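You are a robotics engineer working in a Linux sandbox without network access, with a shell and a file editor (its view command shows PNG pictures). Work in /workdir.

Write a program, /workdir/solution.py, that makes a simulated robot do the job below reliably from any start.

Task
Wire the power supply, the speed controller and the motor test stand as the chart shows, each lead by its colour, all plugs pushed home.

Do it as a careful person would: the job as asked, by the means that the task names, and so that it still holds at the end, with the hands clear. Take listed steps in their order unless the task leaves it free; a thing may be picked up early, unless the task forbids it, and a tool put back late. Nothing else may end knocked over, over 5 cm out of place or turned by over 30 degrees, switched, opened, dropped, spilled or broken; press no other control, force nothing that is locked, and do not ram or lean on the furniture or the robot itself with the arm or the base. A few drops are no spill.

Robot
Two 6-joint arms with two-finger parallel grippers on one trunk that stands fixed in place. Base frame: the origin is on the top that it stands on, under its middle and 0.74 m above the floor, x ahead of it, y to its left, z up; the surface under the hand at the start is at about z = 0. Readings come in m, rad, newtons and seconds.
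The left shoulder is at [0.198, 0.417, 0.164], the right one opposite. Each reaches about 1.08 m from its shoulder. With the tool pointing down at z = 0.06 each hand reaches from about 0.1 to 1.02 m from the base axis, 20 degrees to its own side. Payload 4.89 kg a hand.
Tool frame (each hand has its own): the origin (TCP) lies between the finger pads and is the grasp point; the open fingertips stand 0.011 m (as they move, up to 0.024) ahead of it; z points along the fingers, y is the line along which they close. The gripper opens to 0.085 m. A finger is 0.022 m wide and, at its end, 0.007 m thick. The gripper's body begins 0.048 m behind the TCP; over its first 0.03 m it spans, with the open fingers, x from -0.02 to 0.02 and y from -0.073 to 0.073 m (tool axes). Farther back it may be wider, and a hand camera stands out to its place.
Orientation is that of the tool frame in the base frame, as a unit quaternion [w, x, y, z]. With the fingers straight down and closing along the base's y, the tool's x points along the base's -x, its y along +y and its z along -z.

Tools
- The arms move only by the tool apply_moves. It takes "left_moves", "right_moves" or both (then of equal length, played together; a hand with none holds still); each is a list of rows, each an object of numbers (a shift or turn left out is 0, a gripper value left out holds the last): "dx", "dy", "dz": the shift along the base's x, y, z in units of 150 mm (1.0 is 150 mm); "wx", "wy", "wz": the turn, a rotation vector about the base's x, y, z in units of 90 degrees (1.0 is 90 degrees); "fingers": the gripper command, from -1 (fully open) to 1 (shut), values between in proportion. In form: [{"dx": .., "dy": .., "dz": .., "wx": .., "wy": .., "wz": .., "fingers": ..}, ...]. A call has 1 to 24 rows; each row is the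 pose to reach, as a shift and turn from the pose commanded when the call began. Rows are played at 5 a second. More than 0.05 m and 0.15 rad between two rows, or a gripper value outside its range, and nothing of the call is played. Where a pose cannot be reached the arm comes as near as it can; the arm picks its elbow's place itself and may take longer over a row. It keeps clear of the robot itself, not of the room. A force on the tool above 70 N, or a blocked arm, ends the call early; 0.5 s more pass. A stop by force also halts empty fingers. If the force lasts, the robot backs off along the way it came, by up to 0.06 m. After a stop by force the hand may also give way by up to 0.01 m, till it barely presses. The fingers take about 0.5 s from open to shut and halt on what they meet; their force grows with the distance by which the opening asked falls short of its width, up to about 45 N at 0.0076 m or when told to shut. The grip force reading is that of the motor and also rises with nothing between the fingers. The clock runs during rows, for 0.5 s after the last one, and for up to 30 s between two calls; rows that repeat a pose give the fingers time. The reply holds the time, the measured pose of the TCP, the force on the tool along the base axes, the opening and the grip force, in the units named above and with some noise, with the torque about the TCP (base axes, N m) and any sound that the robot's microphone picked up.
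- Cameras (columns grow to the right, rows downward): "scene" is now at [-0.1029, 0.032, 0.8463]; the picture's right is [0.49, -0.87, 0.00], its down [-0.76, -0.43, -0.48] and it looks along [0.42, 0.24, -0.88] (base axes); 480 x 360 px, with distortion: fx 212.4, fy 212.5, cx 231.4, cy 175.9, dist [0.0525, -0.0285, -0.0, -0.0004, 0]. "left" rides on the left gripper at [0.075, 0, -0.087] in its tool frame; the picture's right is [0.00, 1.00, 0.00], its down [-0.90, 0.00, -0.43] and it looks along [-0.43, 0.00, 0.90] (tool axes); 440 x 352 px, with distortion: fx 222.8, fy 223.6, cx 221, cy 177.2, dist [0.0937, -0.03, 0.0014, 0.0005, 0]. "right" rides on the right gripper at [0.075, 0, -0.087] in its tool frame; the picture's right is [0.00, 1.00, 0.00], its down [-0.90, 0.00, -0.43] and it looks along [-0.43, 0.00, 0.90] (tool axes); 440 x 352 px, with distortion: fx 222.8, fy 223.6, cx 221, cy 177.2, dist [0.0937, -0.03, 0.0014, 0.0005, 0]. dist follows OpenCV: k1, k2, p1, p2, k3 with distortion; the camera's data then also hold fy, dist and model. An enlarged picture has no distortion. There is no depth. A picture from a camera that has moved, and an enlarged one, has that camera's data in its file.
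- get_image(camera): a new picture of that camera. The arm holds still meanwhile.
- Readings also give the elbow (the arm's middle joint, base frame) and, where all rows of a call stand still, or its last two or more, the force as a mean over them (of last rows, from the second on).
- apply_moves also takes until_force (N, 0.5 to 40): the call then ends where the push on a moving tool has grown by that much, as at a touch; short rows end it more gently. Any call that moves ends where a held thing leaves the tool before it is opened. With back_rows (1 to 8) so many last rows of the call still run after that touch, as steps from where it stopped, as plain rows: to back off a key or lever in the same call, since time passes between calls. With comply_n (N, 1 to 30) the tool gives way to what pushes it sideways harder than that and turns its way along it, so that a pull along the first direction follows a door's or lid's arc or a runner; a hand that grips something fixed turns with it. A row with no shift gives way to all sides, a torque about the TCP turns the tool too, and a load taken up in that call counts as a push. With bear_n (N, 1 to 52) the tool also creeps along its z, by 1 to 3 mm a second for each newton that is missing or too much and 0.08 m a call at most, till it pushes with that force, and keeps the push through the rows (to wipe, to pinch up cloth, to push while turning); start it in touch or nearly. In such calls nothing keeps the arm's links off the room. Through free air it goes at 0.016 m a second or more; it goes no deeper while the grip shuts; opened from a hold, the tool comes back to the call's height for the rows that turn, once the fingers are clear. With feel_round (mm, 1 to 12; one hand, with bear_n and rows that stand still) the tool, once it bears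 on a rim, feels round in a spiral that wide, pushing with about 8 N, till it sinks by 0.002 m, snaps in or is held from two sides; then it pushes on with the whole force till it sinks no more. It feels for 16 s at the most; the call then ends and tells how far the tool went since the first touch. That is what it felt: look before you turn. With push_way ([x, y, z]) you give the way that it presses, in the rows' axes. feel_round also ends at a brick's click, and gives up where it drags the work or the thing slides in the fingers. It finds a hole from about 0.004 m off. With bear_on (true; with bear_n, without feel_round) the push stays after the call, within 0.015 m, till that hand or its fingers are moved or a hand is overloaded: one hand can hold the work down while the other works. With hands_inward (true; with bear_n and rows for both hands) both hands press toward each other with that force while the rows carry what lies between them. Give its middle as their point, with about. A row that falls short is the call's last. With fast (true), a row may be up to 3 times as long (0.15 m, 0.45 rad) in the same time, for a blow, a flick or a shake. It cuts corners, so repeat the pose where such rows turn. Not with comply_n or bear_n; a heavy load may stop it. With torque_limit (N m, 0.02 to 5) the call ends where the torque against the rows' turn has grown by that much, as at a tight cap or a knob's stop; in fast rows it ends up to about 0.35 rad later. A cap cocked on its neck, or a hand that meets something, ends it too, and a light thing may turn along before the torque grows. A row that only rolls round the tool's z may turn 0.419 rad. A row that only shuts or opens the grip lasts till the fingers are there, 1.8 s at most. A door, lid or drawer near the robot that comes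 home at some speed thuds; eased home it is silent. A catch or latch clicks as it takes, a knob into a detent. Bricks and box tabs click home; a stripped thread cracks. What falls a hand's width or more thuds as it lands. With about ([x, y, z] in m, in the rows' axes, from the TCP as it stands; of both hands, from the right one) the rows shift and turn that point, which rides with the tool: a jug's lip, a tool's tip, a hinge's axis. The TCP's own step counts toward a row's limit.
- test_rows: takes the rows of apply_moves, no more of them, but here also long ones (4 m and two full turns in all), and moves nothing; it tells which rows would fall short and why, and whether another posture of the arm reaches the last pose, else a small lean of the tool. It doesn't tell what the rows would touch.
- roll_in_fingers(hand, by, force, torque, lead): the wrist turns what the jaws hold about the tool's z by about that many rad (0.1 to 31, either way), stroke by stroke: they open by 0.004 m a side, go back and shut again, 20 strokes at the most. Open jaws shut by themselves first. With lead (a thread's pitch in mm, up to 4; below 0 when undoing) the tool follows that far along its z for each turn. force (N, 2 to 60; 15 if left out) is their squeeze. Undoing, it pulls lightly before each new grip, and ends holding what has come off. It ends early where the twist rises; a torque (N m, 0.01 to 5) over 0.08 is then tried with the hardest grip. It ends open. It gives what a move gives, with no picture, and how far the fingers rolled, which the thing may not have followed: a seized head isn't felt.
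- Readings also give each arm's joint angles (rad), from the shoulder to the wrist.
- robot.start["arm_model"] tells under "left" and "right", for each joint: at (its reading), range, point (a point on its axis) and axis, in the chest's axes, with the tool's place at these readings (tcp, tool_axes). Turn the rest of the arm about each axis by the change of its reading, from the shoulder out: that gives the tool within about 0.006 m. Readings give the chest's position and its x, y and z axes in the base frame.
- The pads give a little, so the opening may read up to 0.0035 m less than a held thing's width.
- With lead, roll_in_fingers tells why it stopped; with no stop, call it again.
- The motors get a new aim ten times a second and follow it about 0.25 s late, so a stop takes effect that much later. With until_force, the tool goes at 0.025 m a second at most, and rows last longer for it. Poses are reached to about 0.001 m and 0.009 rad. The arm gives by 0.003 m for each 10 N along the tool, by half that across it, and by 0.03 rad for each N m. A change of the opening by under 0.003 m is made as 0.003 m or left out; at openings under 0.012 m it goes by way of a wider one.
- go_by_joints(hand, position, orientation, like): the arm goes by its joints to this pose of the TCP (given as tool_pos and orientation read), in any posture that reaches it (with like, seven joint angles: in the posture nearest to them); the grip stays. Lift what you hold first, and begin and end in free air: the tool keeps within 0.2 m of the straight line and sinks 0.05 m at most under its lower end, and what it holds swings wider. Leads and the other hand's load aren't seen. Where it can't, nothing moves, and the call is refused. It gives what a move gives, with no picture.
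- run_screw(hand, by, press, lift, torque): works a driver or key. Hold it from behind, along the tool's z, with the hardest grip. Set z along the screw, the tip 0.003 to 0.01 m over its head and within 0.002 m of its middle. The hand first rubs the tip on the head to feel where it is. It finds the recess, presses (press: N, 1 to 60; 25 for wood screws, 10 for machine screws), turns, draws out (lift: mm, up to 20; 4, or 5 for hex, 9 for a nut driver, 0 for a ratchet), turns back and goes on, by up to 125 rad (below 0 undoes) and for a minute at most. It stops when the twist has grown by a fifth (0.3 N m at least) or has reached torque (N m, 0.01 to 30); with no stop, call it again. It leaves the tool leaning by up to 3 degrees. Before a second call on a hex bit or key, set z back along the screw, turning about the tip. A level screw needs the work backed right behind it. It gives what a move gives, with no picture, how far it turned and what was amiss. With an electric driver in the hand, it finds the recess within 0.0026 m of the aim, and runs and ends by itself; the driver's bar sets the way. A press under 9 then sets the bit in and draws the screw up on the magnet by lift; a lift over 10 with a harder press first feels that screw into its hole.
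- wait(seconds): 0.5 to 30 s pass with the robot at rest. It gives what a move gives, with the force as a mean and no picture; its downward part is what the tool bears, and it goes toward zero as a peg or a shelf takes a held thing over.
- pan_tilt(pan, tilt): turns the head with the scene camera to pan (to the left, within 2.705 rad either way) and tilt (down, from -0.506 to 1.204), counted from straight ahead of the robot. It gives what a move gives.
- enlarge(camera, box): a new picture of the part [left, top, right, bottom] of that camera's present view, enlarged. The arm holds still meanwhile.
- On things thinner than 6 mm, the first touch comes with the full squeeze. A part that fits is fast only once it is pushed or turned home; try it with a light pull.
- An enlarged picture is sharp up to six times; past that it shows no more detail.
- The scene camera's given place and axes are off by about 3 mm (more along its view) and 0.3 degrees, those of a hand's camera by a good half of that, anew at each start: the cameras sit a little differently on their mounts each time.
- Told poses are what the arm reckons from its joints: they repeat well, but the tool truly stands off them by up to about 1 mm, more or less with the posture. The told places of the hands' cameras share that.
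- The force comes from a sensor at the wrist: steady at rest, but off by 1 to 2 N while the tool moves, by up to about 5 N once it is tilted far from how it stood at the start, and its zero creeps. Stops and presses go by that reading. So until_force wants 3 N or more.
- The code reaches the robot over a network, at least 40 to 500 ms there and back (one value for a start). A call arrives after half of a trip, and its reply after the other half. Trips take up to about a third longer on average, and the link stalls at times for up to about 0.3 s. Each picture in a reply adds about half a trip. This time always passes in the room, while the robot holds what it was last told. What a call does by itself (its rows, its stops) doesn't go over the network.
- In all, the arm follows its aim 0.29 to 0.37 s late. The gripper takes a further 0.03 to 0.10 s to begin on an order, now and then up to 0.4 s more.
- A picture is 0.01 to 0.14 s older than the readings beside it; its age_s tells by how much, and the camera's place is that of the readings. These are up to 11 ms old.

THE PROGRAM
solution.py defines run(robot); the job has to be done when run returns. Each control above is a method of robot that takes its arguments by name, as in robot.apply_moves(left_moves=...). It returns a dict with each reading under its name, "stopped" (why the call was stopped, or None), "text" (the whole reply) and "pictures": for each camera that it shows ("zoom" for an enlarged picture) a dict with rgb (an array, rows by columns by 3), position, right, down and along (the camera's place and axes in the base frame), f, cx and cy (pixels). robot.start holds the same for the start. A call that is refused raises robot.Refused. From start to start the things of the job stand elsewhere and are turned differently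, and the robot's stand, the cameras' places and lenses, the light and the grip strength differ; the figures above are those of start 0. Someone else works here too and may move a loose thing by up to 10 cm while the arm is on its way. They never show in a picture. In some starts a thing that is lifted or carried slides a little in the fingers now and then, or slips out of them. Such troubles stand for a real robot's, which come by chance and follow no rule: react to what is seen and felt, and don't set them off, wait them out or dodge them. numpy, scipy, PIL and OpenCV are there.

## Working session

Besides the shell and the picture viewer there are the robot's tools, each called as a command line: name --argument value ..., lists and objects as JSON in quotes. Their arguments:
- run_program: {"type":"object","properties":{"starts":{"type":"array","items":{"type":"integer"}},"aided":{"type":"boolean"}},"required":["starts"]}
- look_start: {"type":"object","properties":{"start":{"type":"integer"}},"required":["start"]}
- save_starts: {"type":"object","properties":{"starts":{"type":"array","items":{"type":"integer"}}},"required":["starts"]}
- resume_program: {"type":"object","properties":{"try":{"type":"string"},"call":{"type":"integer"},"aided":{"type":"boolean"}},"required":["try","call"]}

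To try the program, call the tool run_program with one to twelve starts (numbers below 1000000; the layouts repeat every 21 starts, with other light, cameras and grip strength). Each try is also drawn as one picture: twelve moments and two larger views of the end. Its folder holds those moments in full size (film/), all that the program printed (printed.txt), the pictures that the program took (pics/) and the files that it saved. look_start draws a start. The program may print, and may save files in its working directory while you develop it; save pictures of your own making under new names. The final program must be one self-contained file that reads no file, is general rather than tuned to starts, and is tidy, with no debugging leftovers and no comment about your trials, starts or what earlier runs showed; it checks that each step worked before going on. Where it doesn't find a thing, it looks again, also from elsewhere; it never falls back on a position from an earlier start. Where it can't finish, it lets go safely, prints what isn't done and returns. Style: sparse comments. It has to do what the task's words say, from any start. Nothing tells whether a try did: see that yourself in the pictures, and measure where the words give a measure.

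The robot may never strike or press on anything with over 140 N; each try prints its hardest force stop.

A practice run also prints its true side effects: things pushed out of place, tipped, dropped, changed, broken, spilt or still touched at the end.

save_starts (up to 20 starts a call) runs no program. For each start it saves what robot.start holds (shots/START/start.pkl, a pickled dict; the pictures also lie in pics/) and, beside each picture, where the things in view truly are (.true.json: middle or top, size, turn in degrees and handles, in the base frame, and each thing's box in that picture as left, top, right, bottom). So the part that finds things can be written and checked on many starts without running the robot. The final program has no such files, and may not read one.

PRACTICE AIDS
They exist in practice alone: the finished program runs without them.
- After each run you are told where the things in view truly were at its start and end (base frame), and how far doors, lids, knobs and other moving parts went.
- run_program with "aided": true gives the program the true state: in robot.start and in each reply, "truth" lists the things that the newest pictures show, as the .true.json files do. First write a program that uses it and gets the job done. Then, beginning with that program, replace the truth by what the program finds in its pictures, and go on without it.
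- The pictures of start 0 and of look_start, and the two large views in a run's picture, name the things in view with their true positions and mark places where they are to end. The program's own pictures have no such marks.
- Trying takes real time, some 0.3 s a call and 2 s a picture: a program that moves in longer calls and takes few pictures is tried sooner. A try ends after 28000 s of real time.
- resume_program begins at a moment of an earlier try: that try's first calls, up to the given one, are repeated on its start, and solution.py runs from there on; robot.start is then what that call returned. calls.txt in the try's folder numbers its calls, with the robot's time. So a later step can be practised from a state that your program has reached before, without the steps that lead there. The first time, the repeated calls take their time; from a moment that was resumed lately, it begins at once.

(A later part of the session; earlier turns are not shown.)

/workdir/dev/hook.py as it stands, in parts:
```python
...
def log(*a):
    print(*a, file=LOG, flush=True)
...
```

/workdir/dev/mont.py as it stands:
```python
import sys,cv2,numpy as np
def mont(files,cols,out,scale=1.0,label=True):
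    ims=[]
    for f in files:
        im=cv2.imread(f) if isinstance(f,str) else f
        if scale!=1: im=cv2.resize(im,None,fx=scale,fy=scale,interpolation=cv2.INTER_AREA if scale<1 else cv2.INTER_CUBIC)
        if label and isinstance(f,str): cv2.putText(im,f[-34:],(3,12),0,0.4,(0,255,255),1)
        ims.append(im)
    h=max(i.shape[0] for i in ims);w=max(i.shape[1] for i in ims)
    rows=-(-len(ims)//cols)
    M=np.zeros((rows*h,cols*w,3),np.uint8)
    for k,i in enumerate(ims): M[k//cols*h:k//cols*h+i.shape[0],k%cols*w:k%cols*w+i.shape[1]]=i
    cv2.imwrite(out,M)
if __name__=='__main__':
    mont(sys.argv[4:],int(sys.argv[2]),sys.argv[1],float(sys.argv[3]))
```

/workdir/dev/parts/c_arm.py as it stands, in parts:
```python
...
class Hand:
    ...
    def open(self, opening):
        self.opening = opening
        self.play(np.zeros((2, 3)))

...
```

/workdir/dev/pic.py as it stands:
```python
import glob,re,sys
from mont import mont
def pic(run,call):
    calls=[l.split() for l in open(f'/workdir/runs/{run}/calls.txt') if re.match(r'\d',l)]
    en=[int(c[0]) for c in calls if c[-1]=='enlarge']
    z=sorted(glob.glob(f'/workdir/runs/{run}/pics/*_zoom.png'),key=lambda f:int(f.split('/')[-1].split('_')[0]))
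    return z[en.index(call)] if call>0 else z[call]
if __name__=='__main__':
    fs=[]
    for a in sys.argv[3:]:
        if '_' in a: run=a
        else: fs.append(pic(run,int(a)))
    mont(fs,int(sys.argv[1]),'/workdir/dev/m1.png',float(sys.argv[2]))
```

```bash
cd /workdir/dev; cp -r parts parts_v6; cd ..; ls runs | tail -30; for k in 42 44 45 50 53 55 60 62; do echo == $k; grep "CHOSE\|LANDING\|LAY\|shoved\|SETBACK\|DOUBT\|DRAW\|thud\|blocked\|limit\|HOOK\|leant\|pop" runs/031_start$k/log.txt | cut -c1-170; tail -1 runs/031_start$k/log.txt | cut -c1-100; done
```

```text
022_start1
022_start13
022_start19
022_start2
022_start3
022_start6
022_start9
023_start13
024_start13
025_start13
026_start13
027_start13
028_start11
028_start14
028_start15
028_start16
028_start17
028_start4
028_start5
028_start8
029_start11
030_start11
031_start42
031_start44
031_start45
031_start50
031_start53
031_start55
031_start60
031_start62
== 42
CHOSE red (0.0, array([0.3834, 0.0506]), 0)
LANDING 0.65 supply + [0.3553 0.534  0.006 ] -50.827446365812335 -45.0
      shoved 4.1 True
      shoved -1.4 True
CHOSE black (0.03, array([0.3288, 0.4288]), 0)
LANDING 0.09 supply - [0.3552 0.484  0.006 ] -50.827446365812335 -29.999999999999996
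      shoved 4.6 True
      shoved -0.8 True
CHOSE blue (0.0, array([0.4673, 0.2576]), 0)
LANDING 0.47 U [0.3945 0.046  0.006 ] -39.13706640496381 -14.999999999999998
      shoved 3.5 False
SETBACK the blue plug does not go home in U
CHOSE blue (0.0, array([0.3315, 0.048 ]), 0)
LANDING 0.62 B [0.3653 0.5728 0.006 ] 47.90479839180374 -29.999999999999996
      shoved 2.4 False
SETBACK the blue plug does not go home in B
CHOSE white (0.0, array([0.3866, 0.6993]), 0)
LANDING 0.58 C [0.3553 0.5348 0.006 ] 50.654631272137124 -45.0
      shoved 3.5 True
LAY [0.3752 0.489  0.006 ] 89.9135924531624
LAY [0.3952 0.489  0.006 ] 89.9135924531624
      shoved 4.2 True
CHOSE blue (0.66, array([0.3478, 0.3558]), 326)
LANDING 0.52 U [0.3945 0.046  0.006 ] -39.13706640496381 -14.999999999999998
SETBACK the blue plug is not where it should be
CHOSE blue (0.1, array([0.4025, 0.1765]), 354)
322 unplug<wire_next mv10 12s t815.5 p[0.2444 0.2098 0.0949] -0/-45 j6 -3.00 F[ 1.2  1.9 -3.9] T[-0.16  0.44  0.2 ] w0.0120 g39  heard: pop
LANDING 0.53 B [0.3653 0.5728 0.006 ] 47.90479839180374 -29.999999999999996
      shoved 3.4 True
SETBACK the blue plug is not where it should be
CHOSE blue (0.17, array([0.3409, 0.3381]), 0)
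      shoved 2.7 True
CHOSE yellow (0.15, array([0.3007, 0.3227]), 0)
LANDING 0.52 A [0.3554 0.6248 0.006 ] 50.654631272137124 -29.999999999999996
391 first_end<wire_next mv21 27s t985.2 p[0.3046 0.302  0.1743] 84/42 j6 -1.06 F[-12.8   2.4 -18.1] T[0.02 0.08 0.3 ] w0.0120 g39 stopped in row 9 (left hand): the force 
SETBACK the arm was held up: stopped in row 9 (left hand): the force on the tool passed its limit at 116 N (the readings are from after the stop); the commanded pose is n
CHOSE yellow (0.0, array([0.3361, 0.341 ]), 0)
LANDING 0.52 A [0.3554 0.6248 0.006 ] 50.654631272137124 -29.999999999999996
      shoved 2.9 True
LAY [0.3553 0.579  0.006 ] 89.9135924531624
      shoved 2.4 True
466 withdraw<withdraw mv5 5s t1169.3 p[0.3621 0.1638 0.3304] 180/32 j6 0.23 F[ 0.6  0.9 -2.6] T[-0.1
== 44
CHOSE red (0.0, array([0.3687, 0.1901]), 0)
LANDING 0.41 controller + [0.3552 0.2448 0.006 ] -50.71708111900239 -14.999999999999998
      shoved -1.8 True
      shoved 4.2 True
CHOSE black (0.65, array([0.3046, 0.4104]), 337)
LANDING 0.51 controller - [0.3552 0.1998 0.006 ] -50.71708111900239 -14.999999999999998
      shoved 3.9 True
      shoved 2.6 False
SETBACK the black plug does not go home in supply -
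CHOSE black None
141 unplug<wire_next mv10 11s t344.0 p[0.244  0.3951 0.0958] 360/-45 j6 2.91 F[-2.2 -0.6 -0.4] T[ 0.02 -0.21 -0.15] w0.0117 g34  heard: pop
LANDING 0.82 controller - [0.3852 0.2235 0.006 ] -42.14916579428564 -14.999999999999998
      shoved 2.6 True
SETBACK the black plug is not where it should be
CHOSE black (0.0, array([0.3885, 0.4046]), 0)
      shoved -0.9 True
CHOSE blue (1.07, array([0.4181, 0.4636]), 354)
LANDING 0.05 U [0.3652 0.2989 0.006 ] 48.015163638613686 -29.999999999999996
      shoved -1.8 True
      shoved 4.5 True
CHOSE white (0.7, array([0.3403, 0.7694]), 40)
LANDING 0.29 C [0.3651 0.4294 0.006 ] 48.015163638613686 -29.999999999999996
      shoved 3.0 True
SETBACK no room to take the white plug
CHOSE white None
285 unplug<wire_next mv10 16s t702.7 p[0.2438 0.243  0.0954] 10/-45 j6 -2.99 F[-2.2 -0.5 -0.1] T[ 0.01 -0.23 -0.08] w0.0117 g39  heard: pop
LANDING 0.65 W [0.3352 0.2278 0.006 ] 56.0376537449019 -45.0
      shoved 4.5 True
      shoved -21.1 False
SETBACK the white plug does not go home in C
CHOSE white None
343 unplug<wire_next mv10 10s t840.7 p[0.2414 0.0292 0.095 ] 30/-45 j6 -2.35 F[-2.   0.2 -0.6] T[-0.04 -0.16  0.04] w0.0120 g39  heard: pop
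LANDING 0.77 C [0.3951 0.4029 0.006 ] 39.07461655809855 -14.999999999999998
      shoved 3.1 False
SETBACK the white plug does not go home in C
CHOSE white (0.5, array([0.3807, 0.1449]), 29)
DRAW [0.3298 0.2611 0.024  1.5025 0.    ] to [0.3752 0.2505 0.006 ] 1
CHOSE white (0.9, array([0.3687, 0.0766]), 180)
DRAW [0.3377 0.0544 0.024  0.798  0.    ] to [0.3753 0.0705 0.006 ] -1
CHOSE white (0.9, array([0.3323, 0.3828]), 0)
DRAW [0.4273 0.3011 0.024  4.5198 0.    ] to [0.3752 0.3105 0.006 ] 1
CHOSE white (0.2, array([0.4353, 0.1193]), 354)
DRAW [0.3087 0.0841 0.024  2.0987 0.    ] to [0.3353 0.1305 0.006 ] -1
CHOSE yellow (0.79, array([0.3022, 0.3477]), 29)
LANDING 0.58 A [0.3551 0.5264 0.006 ] 50.76499651894707 -45.0
      shoved -2.1 True
LAY [0.3551 0.4806 0.006 ] 90.02395769997234
CHOSE white None
DRAW [0.3583 0.4032 0.024  2.4652 0.    ] to [0.3552 0.3705 0.006 ] 1
CHOSE white (0.5, array([0.3956, 0.2395]), 331)
DRAW [0.4186 0.205  0.024  2.195  0.    ] to [0.3752 0.1905 0.006 ] -1
CHOSE white (0.61, array([0.3338, 0.4973]), 34)
DRAW [0.4292 0.3316 0.024  4.2518 0.    ] to [0.3752 0.3105 0.006 ] 1
CHOSE white (0.43, array([0.3836, 0.1857]), 337)
DRAW [0.4096 0.1605 0.024  2.3515 0.    ] to [0.3953 0.1305 0.006 ] -1
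SETBACK the fingers do not hold the white lead alone
CHOSE white (0.42, array([0.3833, 0.1856]), 337)
LANDING 0.36 C [0.3551 0.4364 0.006 ] 50.76499651894707 -29.999999999999996
      shoved 3.3 False
SETBACK the white plug does not go home in C
CHOSE white (0.0, array([0.3344, 0.1992]), 0)
LANDING 0.64 W [0.3352 0.2278 0.006 ] 56.0376537449019 -45.0
      shoved 4.6 True
SETBACK the white plug is not where it should be
CHOSE white None
654 unplug<wire_next mv10 17s t1582.6 p[0.2419 0.03   0.0953] 30/-45 j6 -2.34 F[-1.9  0.1 -0.2] T[-0.03 -0.16  0.01] w0.0120 g39  heard: pop
LANDING 0.77 C [0.3951 0.4029 0.006 ] 39.07461655809855 -14.999999999999998
      shoved -20.5 False
SETBACK the white plug does not go home in C
CHOSE white (0.0, array([0.3781, 0.2646]), 0)
DRAW [0.3072 0.3261 0.024  6.1513 0.    ] to [0.3552 0.3105 0.006 ] -1
SETBACK the fingers do not hold the white lead alone
CHOSE white (0.0, array([0.3742, 0.265 ]), 0)
LANDING 0.79 W [0.3652 0.2089 0.006 ] 48.015163638613686 -45.0
      shoved 3.7 True
SETBACK the white plug is not where it should be
CHOSE white None
741 unplug<wire_next mv10 17s t1807.0 p[0.2419 0.0292 0.0957] 30/-45 j6 -2.34 F[-2.   0.2  0. ] T[-0.02 -0.21  0.02] w0.0117 g36  heard: pop
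LANDING 0.86 C [0.3551 0.4364 0.006 ] 50.76499651894707 -29.999999999999996
      shoved -9.2 False
SETBACK the white plug does not go home in C
CHOSE white None
DRAW [0.404  0.2354 0.024  4.2522 0.    ] to [0.3752 0.2505 0.006 ] -1
CHOSE white (0.0, array([0.3974, 0.5021]), 0)
LANDING 1.02 C [0.3251 0.4533 0.006 ] 58.58653241555608 -45.0
      shoved 1.9 False
SETBACK the white plug does not go home in C
830 let_go<work mv23 25s t2033.2 p[0.2741 0.2706 0.128 ] 82/-21 j6 -2.06 F[-0.3  1.8  0.3] T[-0.25 -0.03  0.  ] w0.0000 g31 stopped in row 11 (left hand): the held thing 
CHOSE white None
DRAW [0.3443 0.1841 0.024  3.9635 0.    ] to [0.3353 0.1305 0.006 ] -1
CHOSE white (0.9, array([0.3553, 0.2816]), 180)
DRAW [0.3264 0.4468 0.024  3.4642 0.    ] to [0.3551 0.4905 0.006 ] 1
CHOSE white (0.6, array([0.2867, 0.4085]), 326)
DRAW [0.3686 0.3646 0.024  2.1262 0.    ] to [0.3752 0.3105 0.006 ] 1
CHOSE white (0.11, array([0.447 , 0.2305]), 0)
DRAW [0.4294 0.1104 0.024  2.1527 0.    ] to [0.3953 0.1305 0.006 ] -1
CHOSE white (0.0, array([0.3116, 0.5118]), 0)
DRAW [0.4378 0.2727 0.024  3.5586 0.    ] to [0.3752 0.2505 0.006 ] -1
SETBACK the fingers do not hold the white lead alone
CHOSE white (0.0, array([0.3116, 0.5117]), 0)
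LANDING 1.06 W [0.3952 0.1824 0.006 ] 39.07461655809855 -29.999999999999996
      shoved 4.1 True
SETBACK the white plug is not where it should be
CHOSE white None
958 unplug<wire_next mv10 19s t2308.6 p[0.2415 0.0286 0.0951] 30/-45 j6 -2.35 F[-1.8  0.9  0.2] T[-0.1  -0.23  0.07] w0.0120 g34  heard: pop
LANDING 1.07 W [ 0.3554 -0.1756  0.006 ] -50.71708111900239 -45.0
      shoved 4.3 True
SETBACK the white plug is not where it should be
CHOSE white (0.0, array([0.3007, 0.1188]), 0)
      shoved 2.3 False
SETBACK the white plug does not go home in C
1016 let_go<work mv23 34s t2442.9 p[0.2695 0.228  0.1174] 36/-12 j6 -2.33 F[-9.3 27.4 -4.7] T[ 0.32  0.07 -0.22] w0.0057 g26 stopped in row 8 (left hand): the force on th
CHOSE white None
1028 unplug<wire_next mv10 22s t2476.9 p[0.2412 0.0285 0.0954] 30/-45 j6 -2.34 F[-1.6  0.7 -0.2] T[-0.11 -0.15  0.07] w0.0120 g39  heard: pop stops so far: 1, the hardest
LANDING 1.14 W [0.3352 0.2278 0.006 ] 56.0376537449019 -45.0
      shoved -0.4 True
SETBACK the white plug is not where it should be
CHOSE white (0.9, array([0.313, 0.138]), 180)
LAY [0.3552 0.1702 0.006 ] 90.02395769997234
      shoved 2.0 False
      shoved -19.5 False
SETBACK the plug in C does not come out
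1113 withdraw<withdraw mv5 4s t2682.0 p[0.3631 0.0652 0.33  ] 180/32 j6 0.38 F[-0.9  0.9  0.7] T[-0.
== 45
CHOSE red (0.06, array([ 0.4526, -0.0648]), 0)
LANDING 0.3 supply + [0.3556 0.4831 0.006 ] -50.750705032151274 -45.0
      shoved 3.8 True
SETBACK the arm was held up: stopped in row 3 (left hand): the held thing left the tool; the commanded pose is now the measured one
CHOSE red None
 69 unplug<wire_next mv10 11s t157.3 p[0.2445 0.6797 0.1207] 360/-45 j6 2.38 F[-1.7 -4.6 -0.2] T[ 0.46 -0.25 -0.39] w0.0120 g30  heard: pop
LANDING 0.64 controller + [0.3956 0.3266 0.006 ] -39.06032507130275 -29.999999999999996
      shoved 3.2 True
      shoved 3.6 True
CHOSE blue (0.17, array([0.3923, 0.2063]), 0)
LANDING 0.84 B [0.3456 0.5359 0.006 ] 53.400759808527766 -45.0
      shoved 4.3 True
LAY [0.3556 0.4839 0.006 ] 89.99033378682346
      shoved 3.5 True
CHOSE white (0.0, array([0.3782, 0.3935]), 0)
LANDING 0.63 C [0.3856 0.461  0.006 ] 42.16345728108144 -14.999999999999998
      shoved 3.4 True
LAY [0.3556 0.4689 0.006 ] 89.99033378682346
      shoved 3.8 True
CHOSE yellow (0.67, array([0.2996, 0.3206]), 23)
SETBACK no room to take the yellow plug
CHOSE black (0.94, array([0.2907, 0.7605]), 40)
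LANDING 0.45 controller - [0.3656 0.2551 0.006 ] -48.000872151817894 -29.999999999999996
      shoved 2.7 True
      shoved 4.4 True
CHOSE yellow (0.66, array([0.2996, 0.3206]), 23)
SETBACK no room to take the yellow plug
CHOSE yellow (0.66, array([0.2996, 0.3206]), 23)
SETBACK no room to take the yellow plug
CHOSE yellow (0.66, array([0.2996, 0.3206]), 23)
DRAW [0.3    0.2543 0.024  1.8261 0.    ] to [0.3556 0.2389 0.006 ] -1
CHOSE yellow (0.0, array([0.2913, 0.5486]), 0)
DRAW [0.329  0.5426 0.024  2.9366 0.    ] to [0.3756 0.5389 0.006 ] 1
CHOSE yellow (0.2, array([0.3446, 0.2063]), 11)
DRAW [0.4467 0.4749 0.024  5.0592 0.    ] to [0.3956 0.4789 0.006 ] 1
CHOSE yellow (0.07, array([0.299 , 0.4429]), 0)
DRAW [0.3109 0.3411 0.024  4.6225 0.    ] to [0.3556 0.3589 0.006 ] -1
CHOSE yellow (0.0, array([0.452 , 0.6091]), 0)
DRAW [0.4168 0.622  0.024  2.8033 0.    ] to [0.3956 0.6589 0.006 ] 1
SETBACK the fingers do not hold the yellow lead alone
CHOSE yellow (0.0, array([0.4523, 0.6087]), 0)
LANDING 0.53 A [0.3656 0.5676 0.006 ] 47.9815397254648 -29.999999999999996
      shoved -0.6 False
SETBACK the yellow plug does not go home in A
CHOSE yellow (0.0, array([0.3202, 0.5311]), 0)
LANDING 0.67 A [0.3956 0.5411 0.006 ] 39.04099264494966 -14.999999999999998
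      shoved 3.2 True
SETBACK the yellow plug is not where it should be
CHOSE yellow (0.2, array([0.4126, 0.3824]), 349)
508 enter<seat mv5 19s t1195.9 p[0.2409 0.1268 0.0901] 1/-44 j6 -2.82 F[-5.7 35.9 -0.6] T[ 0.84 -0.25  0.03] w0.0116 g37 stopped in row 4 (left hand): the force on the to
SETBACK the arm was held up: stopped in row 4 (left hand): the force on the tool passed its limit at 74 N (the readings are from after the stop); the commanded pose is no
CHOSE yellow (0.9, array([0.3138, 0.2221]), 180)
524 unplug<wire_next mv10 19s t1237.5 p[0.2433 0.3808 0.0967] 360/-45 j6 2.95 F[-1.8 -5.3  0.1] T[ 0.54 -0.31 -0.44] w0.0120 g31  heard: pop stops so far: 1, the hardest 
LANDING 0.89 A [0.3356 0.5865 0.006 ] 56.004029831753016 -45.0
      shoved -0.7 True
SETBACK the yellow plug is not where it should be
CHOSE yellow (0.9, array([0.3255, 0.3619]), 180)
      shoved 3.7 True
590 withdraw<withdraw mv5 5s t1379.3 p[0.3633 0.1136 0.3301] 180/32 j6 0.31 F[-1.  -3.8  0.1] T[ 0.4
== 50
CHOSE red (0.0, array([ 0.3776, -0.3755]), 0)
LANDING 0.59 controller + [ 0.3949 -0.0212  0.006 ] -38.968709886724255 -29.999999999999996
      shoved 3.3 True
      shoved 3.3 True
CHOSE blue (0.42, array([ 0.406 , -0.1414]), 0)
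LANDING 0.42 B [0.3846 0.1581 0.006 ] 42.255072465659936 -45.0
      shoved 3.6 True
      shoved -23.1 False
SETBACK the blue plug does not go home in U
CHOSE blue None
150 unplug<wire_next mv10 12s t374.6 p[ 0.2433 -0.0148  0.0942] 0/-45 j6 -2.65 F[-3.1  1.2 -2.3] T[-0.14 -0.12  0.11] w0.0119 g39  heard: pop
LANDING 0.42 U [0.3548 0.0067 0.006 ] 50.82298779037668 -45.0
      shoved 4.0 True
SETBACK the blue plug is not where it should be
CHOSE blue (0.62, array([ 0.2598, -0.1226]), 0)
      shoved 4.5 True
CHOSE white (0.1, array([0.3554, 0.3374]), 0)
LANDING 0.14 C [0.3747 0.1219 0.006 ] 45.22491408182881 -45.0
      shoved 4.8 True
      shoved 4.8 True
CHOSE yellow (0.0, array([ 0.3606, -0.0661]), 0)
LANDING 0.06 A [0.3545 0.2267 0.006 ] 50.82298779037668 -45.0
      shoved 4.0 True
      shoved 3.0 True
CHOSE black (0.75, array([0.3008, 0.0786]), 331)
SETBACK no room to take the black plug
CHOSE black (0.75, array([0.3011, 0.0762]), 331)
SETBACK no room to take the black plug
CHOSE black (0.76, array([0.3011, 0.0756]), 331)
SETBACK no room to take the black plug
CHOSE black (0.95, array([0.297 , 0.4441]), 40)
DRAW [0.2862 0.2125 0.024  1.4266 0.    ] to [0.3345 0.2509 0.006 ] 1
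CHOSE black (0.0, array([0.4345, 0.0378]), 0)
SETBACK the black lead is not within reach
CHOSE black (0.0, array([0.4344, 0.037 ]), 0)
LANDING 0.15 controller - [0.3845 0.2681 0.006 ] 42.255072465659936 -29.999999999999996
      shoved 3.9 True
      shoved 3.9 True
411 withdraw<withdraw mv5 3s t958.8 p[ 0.3624 -0.2336  0.3299] 180/32 j6 0.73 F[-2.7  1.7 -1. ] T[-0
== 53
CHOSE red (0.2, array([0.3549, 0.0958]), 0)
LANDING 1.04 controller + [0.3553 0.1437 0.006 ] -50.738705173396795 -29.999999999999996
      shoved 3.2 True
      shoved 3.8 True
CHOSE black (0.4, array([0.3262, 0.3137]), 337)
LANDING 0.99 controller - [0.3553 0.0987 0.006 ] -50.738705173396795 -45.0
      shoved 4.0 True
SETBACK the black plug is not where it should be
CHOSE black (0.65, array([0.375 , 0.0627]), 337)
      shoved -1.3 True
CHOSE blue (0.05, array([0.3881, 0.0265]), 0)
LANDING 0.27 U [0.3753 0.1899 0.006 ] 45.145298756004784 -29.999999999999996
      shoved 3.3 True
      shoved 3.6 True
CHOSE white (0.0, array([0.3826, 0.2235]), 0)
LANDING 0.05 C [0.3553 0.3352 0.006 ] 50.743372464552664 -29.999999999999996
      shoved 4.0 True
      shoved 4.4 True
CHOSE yellow (0.23, array([0.3323, 0.2656]), 0)
LANDING 0.09 V [0.3653 0.1528 0.006 ] 47.99353958421928 -45.0
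      shoved -1.0 True
      shoved 3.4 True
292 withdraw<withdraw mv5 4s t698.5 p[ 0.3629 -0.0358  0.3299] 180/32 j6 0.52 F[-0.3 -1.   0.4] T[ 0
== 55
CHOSE red (0.0, array([ 0.3989, -0.1314]), 360)
LANDING 0.84 controller + [0.3548 0.1422 0.006 ] -50.81283460381861 -29.999999999999996
      shoved 4.0 True
      shoved -1.6 True
CHOSE black (0.15, array([0.3273, 0.2391]), 354)
LANDING 0.97 controller - [0.3548 0.0972 0.006 ] -50.81283460381861 -45.0
      shoved 3.4 True
      shoved -1.5 True
CHOSE blue (0.0, array([0.361 , 0.0126]), 0)
LANDING 0.23 U [0.3849 0.18   0.006 ] 42.1013277094141 -14.999999999999998
      shoved 2.7 True
LAY [0.3549 0.1879 0.006 ] 89.92820421515611
      shoved 4.6 True
CHOSE white (0.0, array([0.389 , 0.2163]), 360)
LANDING 0.06 C [0.3651 0.3267 0.006 ] 47.919410153797465 -14.999999999999998
      shoved 4.0 True
LAY [0.355  0.2879 0.006 ] 89.92820421515611
      shoved 4.6 True
CHOSE yellow (0.8, array([ 0.3065, -0.0832]), 326)
LANDING 0.09 V [0.3648 0.1517 0.006 ] 47.919410153797465 -45.0
      shoved 4.2 True
      shoved 4.1 True
304 withdraw<withdraw mv5 4s t838.7 p[ 0.3618 -0.0365  0.3299] 180/32 j6 0.53 F[ 0.6 -0.7 -0.7] T[ 0
== 60
CHOSE red (0.1, array([0.3255, 0.2037]), 6)
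LANDING 0.89 controller + [0.3951 0.2774 0.006 ] -39.05298816191344 -14.999999999999998
      shoved -1.8 True
LAY [0.3551 0.2897 0.006 ] -90.00232930378723
      shoved 3.5 True
CHOSE blue (0.0, array([0.4647, 0.0362]), 0)
LANDING 0.34 U [0.3551 0.3051 0.006 ] 50.73870951518749 -45.0
      shoved -0.0 True
LAY [0.3951 0.2593 0.006 ] 89.99767069621277
      shoved -0.2 True
CHOSE white (0.0, array([0.3508, 0.3535]), 0)
LANDING 0.39 C [0.3651 0.4284 0.006 ] 47.98887663485411 -29.999999999999996
      shoved 3.7 True
      shoved 4.2 True
CHOSE yellow (0.0, array([ 0.3983, -0.0829]), 0)
LANDING 0.57 A [0.3851 0.5018 0.006 ] 42.17079419047075 -45.0
      shoved -0.1 True
SETBACK no room to take the yellow plug
CHOSE yellow None
247 unplug<wire_next mv10 13s t589.7 p[0.2431 0.3271 0.096 ] 350/-45 j6 3.00 F[2.2 0.2 0.6] T[-0.06  0.13  0.05] w0.0120 g21  heard: pop
LANDING 0.72 A [0.3551 0.5254 0.006 ] 50.73870951518749 -45.0
      shoved -1.1 True
LAY [0.3551 0.4797 0.006 ] 89.99767069621277
      shoved -0.4 True
CHOSE black (0.4, array([0.3184, 0.3366]), 337)
LANDING 0.49 controller - [0.3551 0.1989 0.006 ] -50.743368122761964 -29.999999999999996
      shoved -2.4 True
      shoved 4.3 True
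367 withdraw<withdraw mv5 3s t883.0 p[0.3626 0.0641 0.3307] 180/32 j6 0.38 F[1.6 0.  0.9] T[-0.02  0
== 62
CHOSE black (0.0, array([0.4323, 0.8297]), 0)
LANDING 0.39 supply - [0.3551 0.4825 0.006 ] -50.883009377846726 -45.0
      shoved 4.1 True
      shoved 3.4 True
CHOSE red (0.0, array([0.369 , 0.3601]), 360)
LANDING 0.17 supply + [0.3552 0.5325 0.006 ] -50.883009377846726 -45.0
      shoved 4.2 True
      shoved 3.7 True
CHOSE blue (0.9, array([0.4103, 0.2687]), 11)
LANDING 0.52 U [0.394  0.0462 0.006 ] -39.1926294169982 -14.999999999999998
      shoved -1.7 True
      shoved -1.8 True
CHOSE white None
DRAW [0.3857 0.4901 0.024  4.3436 0.    ] to [0.355  0.4683 0.006 ] -1
CHOSE white (0.0, array([0.3159, 0.7906]), 0)
LANDING 0.58 C [0.3552 0.5339 0.006 ] 50.599068260102726 -45.0
      shoved 1.9 True
LAY [0.3551 0.4881 0.006 ] 89.858029441128
      shoved 4.0 True
CHOSE yellow (0.28, array([0.3164, 0.3458]), 349)
LANDING 0.52 A [0.3554 0.6239 0.006 ] 50.599068260102726 -14.999999999999998
      shoved 3.9 True
LAY [0.3553 0.5781 0.006 ] 89.858029441128
SETBACK the arm was held up: stopped in row 4 (left hand): the held thing left the tool; the commanded pose is now the measured one
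CHOSE yellow None
327 unplug<wire_next mv10 11s t767.8 p[0.2436 0.4301 0.0949] 360/-45 j6 2.84 F[-0.2 -1.7  0.6] T[ 0.08 -0.08 -0.12] w0.0120 g36  heard: pop
LANDING 0.7 V [0.3939 0.0012 0.006 ] -39.1926294169982 0.0
      shoved 3.6 True
LAY [ 0.3738 -0.0165  0.006 ] -90.141970558872
      shoved 3.4 True
393 withdraw<withdraw mv5 3s t914.7 p[0.3617 0.163  0.3297] 180/32 j6 0.23 F[-0.1 -1.   0.8] T[ 0.07
```

```bash
cd /workdir; for k in 42 44 45 50; do echo == $k; awk '/sight.*enlarge/{c=$1} /SETBACK.*(go home|come out)/{print c, $0}' runs/031_start$k/log.txt; done; ls runs/031_start44 runs/031_start44/film; cat runs/031_start44/printed.txt | head -40
```

```text
== 42
138 SETBACK the blue plug does not go home in U
179 SETBACK the blue plug does not go home in B
== 44
104 SETBACK the black plug does not go home in supply -
314 SETBACK the white plug does not go home in C
348 SETBACK the white plug does not go home in C
587 SETBACK the white plug does not go home in C
663 SETBACK the white plug does not go home in C
750 SETBACK the white plug does not go home in C
808 SETBACK the white plug does not go home in C
993 SETBACK the white plug does not go home in C
1075 SETBACK the plug in C does not come out
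== 45
429 SETBACK the yellow plug does not go home in A
== 50
118 SETBACK the blue plug does not go home in U
runs/031_start44:
calls.txt
film
film.png
log.txt
pics
printed.txt
solution.py

runs/031_start44/film:
00_0s.png
01_47s.png
02_152s.png
03_251s.png
04_393s.png
05_611s.png
06_941s.png
07_1162s.png
08_1432s.png
09_1762s.png
10_2411s.png
11_2682s.png
Trying again: the black plug does not go home in supply -
Trying again: the black plug is not where it should be
Trying again: no room to take the white plug
Trying again: the white plug does not go home in C
Trying again: the white plug does not go home in C
Trying again: the fingers do not hold the white lead alone
Trying again: the white plug does not go home in C
Trying again: the white plug is not where it should be
Trying again: the white plug does not go home in C
Trying again: the fingers do not hold the white lead alone
Trying again: the white plug is not where it should be
Trying again: the white plug does not go home in C
Trying again: the white plug does not go home in C
Trying again: the fingers do not hold the white lead alone
Trying again: the white plug is not where it should be
Trying again: the white plug is not where it should be
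Trying again: the white plug does not go home in C
Trying again: the white plug is not where it should be
Trying again: the plug in C does not come out
```

```bash
cd /workdir/dev; python3 pic.py 4 1 031_start42 138 179 031_start44 104 314 348 587 663 750 808 993 031_start45 429 031_start50 118
```

```text
(no output)
```

View /workdir/dev/m1.png

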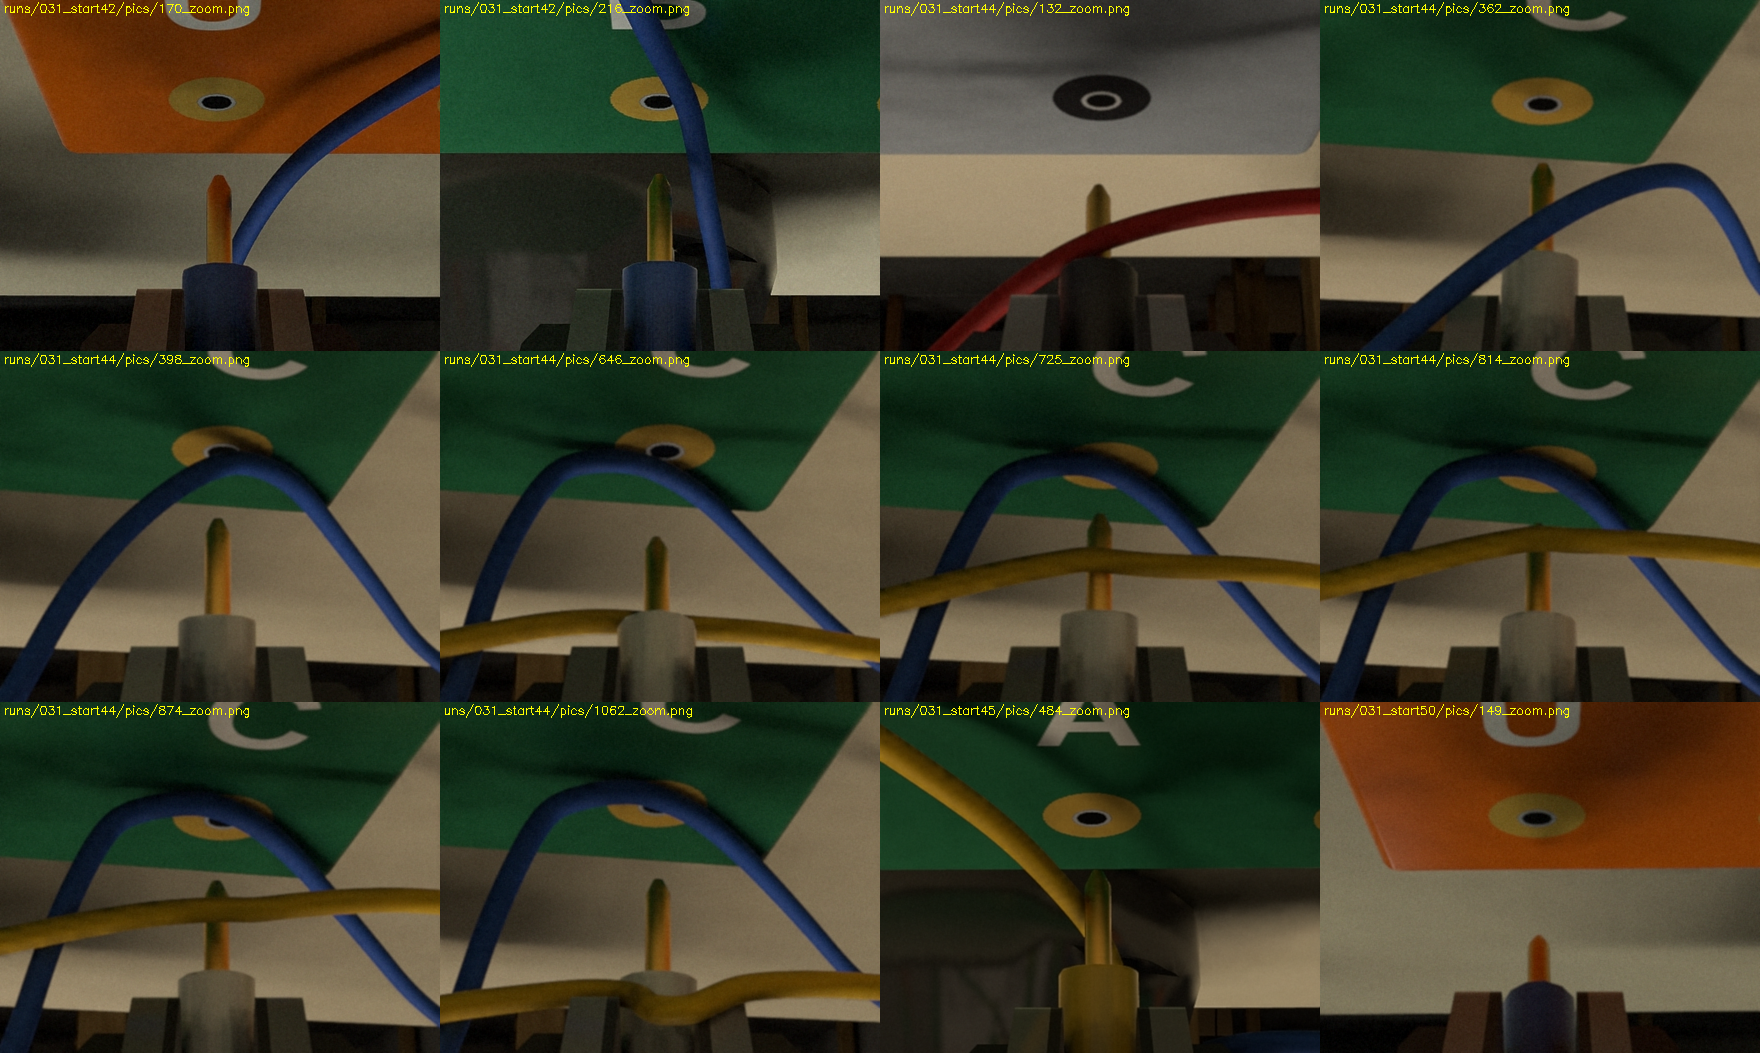

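```bash
cd /workdir/dev; cat > seats.py <<'EOF'
import re,sys,glob,ast
import numpy as np
from pic import pic
from mont import mont
NAMES=('s+','s-','c+','c-','A','B','C','U','V','W')
def seats(run):
    L=open(f'/workdir/runs/{run}/log.txt').read().split('\n')
    S=None;out=[];cur=None
    for l in L:
        if l.startswith('STATE'):
            d=ast.literal_eval(l[l.index('{'):]);S=np.array(d['sockets'])
        m=re.match(r' *(\d+) (\S+) (\S+) ',l)
        if m and 'p[' in l:
            p=np.array(l[l.index('p[')+2:l.index(']',l.index('p['))].split(),float); who=m.group(2)
        if m and m.group(2).startswith('sight') and m.group(3)=='enlarge':
            k=int(np.abs(S[:,1]-p[1]).argmin())
            if cur is None or cur['done']:
                cur=dict(run=run,call=int(m.group(1)),k=k,who=who,done=False,ok=None,tries=0);out.append(cur)
            cur['tries']+=1
        if cur and not cur['done']:
            if 'SETBACK' in l: cur.update(done=True,ok=False,why=l[8:60])
            elif l.startswith('STATE'): cur.update(done=True,ok=True)
    return out
if __name__=='__main__':
    ks=[NAMES.index(a) for a in sys.argv[1].split(',')]
    fs=[]
    for r in sorted(sum((glob.glob(f'/workdir/runs/{a}*') for a in sys.argv[2:]),[])):
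        r=r.split('/')[-1]
        for s in [s for s in seats(r) if s['k'] in ks][:1]:
            print(r,s['call'],NAMES[s['k']],s['who'],s['ok'],s['tries']);fs.append(pic(r,s['call']))
    mont(fs,6,'/workdir/dev/m1.png',.7)
EOF
python3 seats.py V 028 031; cp m1.png m2.png; python3 seats.py C 028 031
```

```text
028_start11 283 V first_end<wire_next True 1
028_start14 277 V second_end<wire_next True 2
028_start15 326 V second_end<wire_next True 1
028_start16 214 V second_end<wire_next True 1
028_start17 266 V first_end<wire_next True 1
028_start4 291 V second_end<wire_next True 1
028_start5 264 V second_end<wire_next True 1
028_start8 212 V second_end<wire_next True 1
031_start42 445 V second_end<wire_next True 1
031_start44 499 V second_end<wire_next True 1
031_start45 505 V second_end<wire_next False 1
031_start50 285 V second_end<wire_next True 1
031_start53 247 V first_end<wire_next True 1
031_start55 263 V first_end<wire_next True 1
031_start60 288 V second_end<wire_next True 1
031_start62 310 V second_end<wire_next False 1
028_start11 135 C first_end<wire_next True 1
028_start14 185 C first_end<wire_next True 2
028_start15 151 C first_end<wire_next True 1
028_start16 127 C first_end<wire_next True 1
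028_start17 197 C first_end<wire_next True 1
028_start4 196 C first_end<wire_next True 1
028_start5 166 C first_end<wire_next True 1
028_start8 111 C first_end<wire_next True 1
031_start42 222 C first_end<wire_next True 1
031_start44 259 C first_end<wire_next True 1
031_start45 190 C first_end<wire_next True 2
031_start50 212 C first_end<wire_next True 1
031_start53 198 C first_end<wire_next True 1
031_start55 200 C first_end<wire_next True 1
031_start60 166 C first_end<wire_next True 1
031_start62 207 C first_end<wire_next True 1
```

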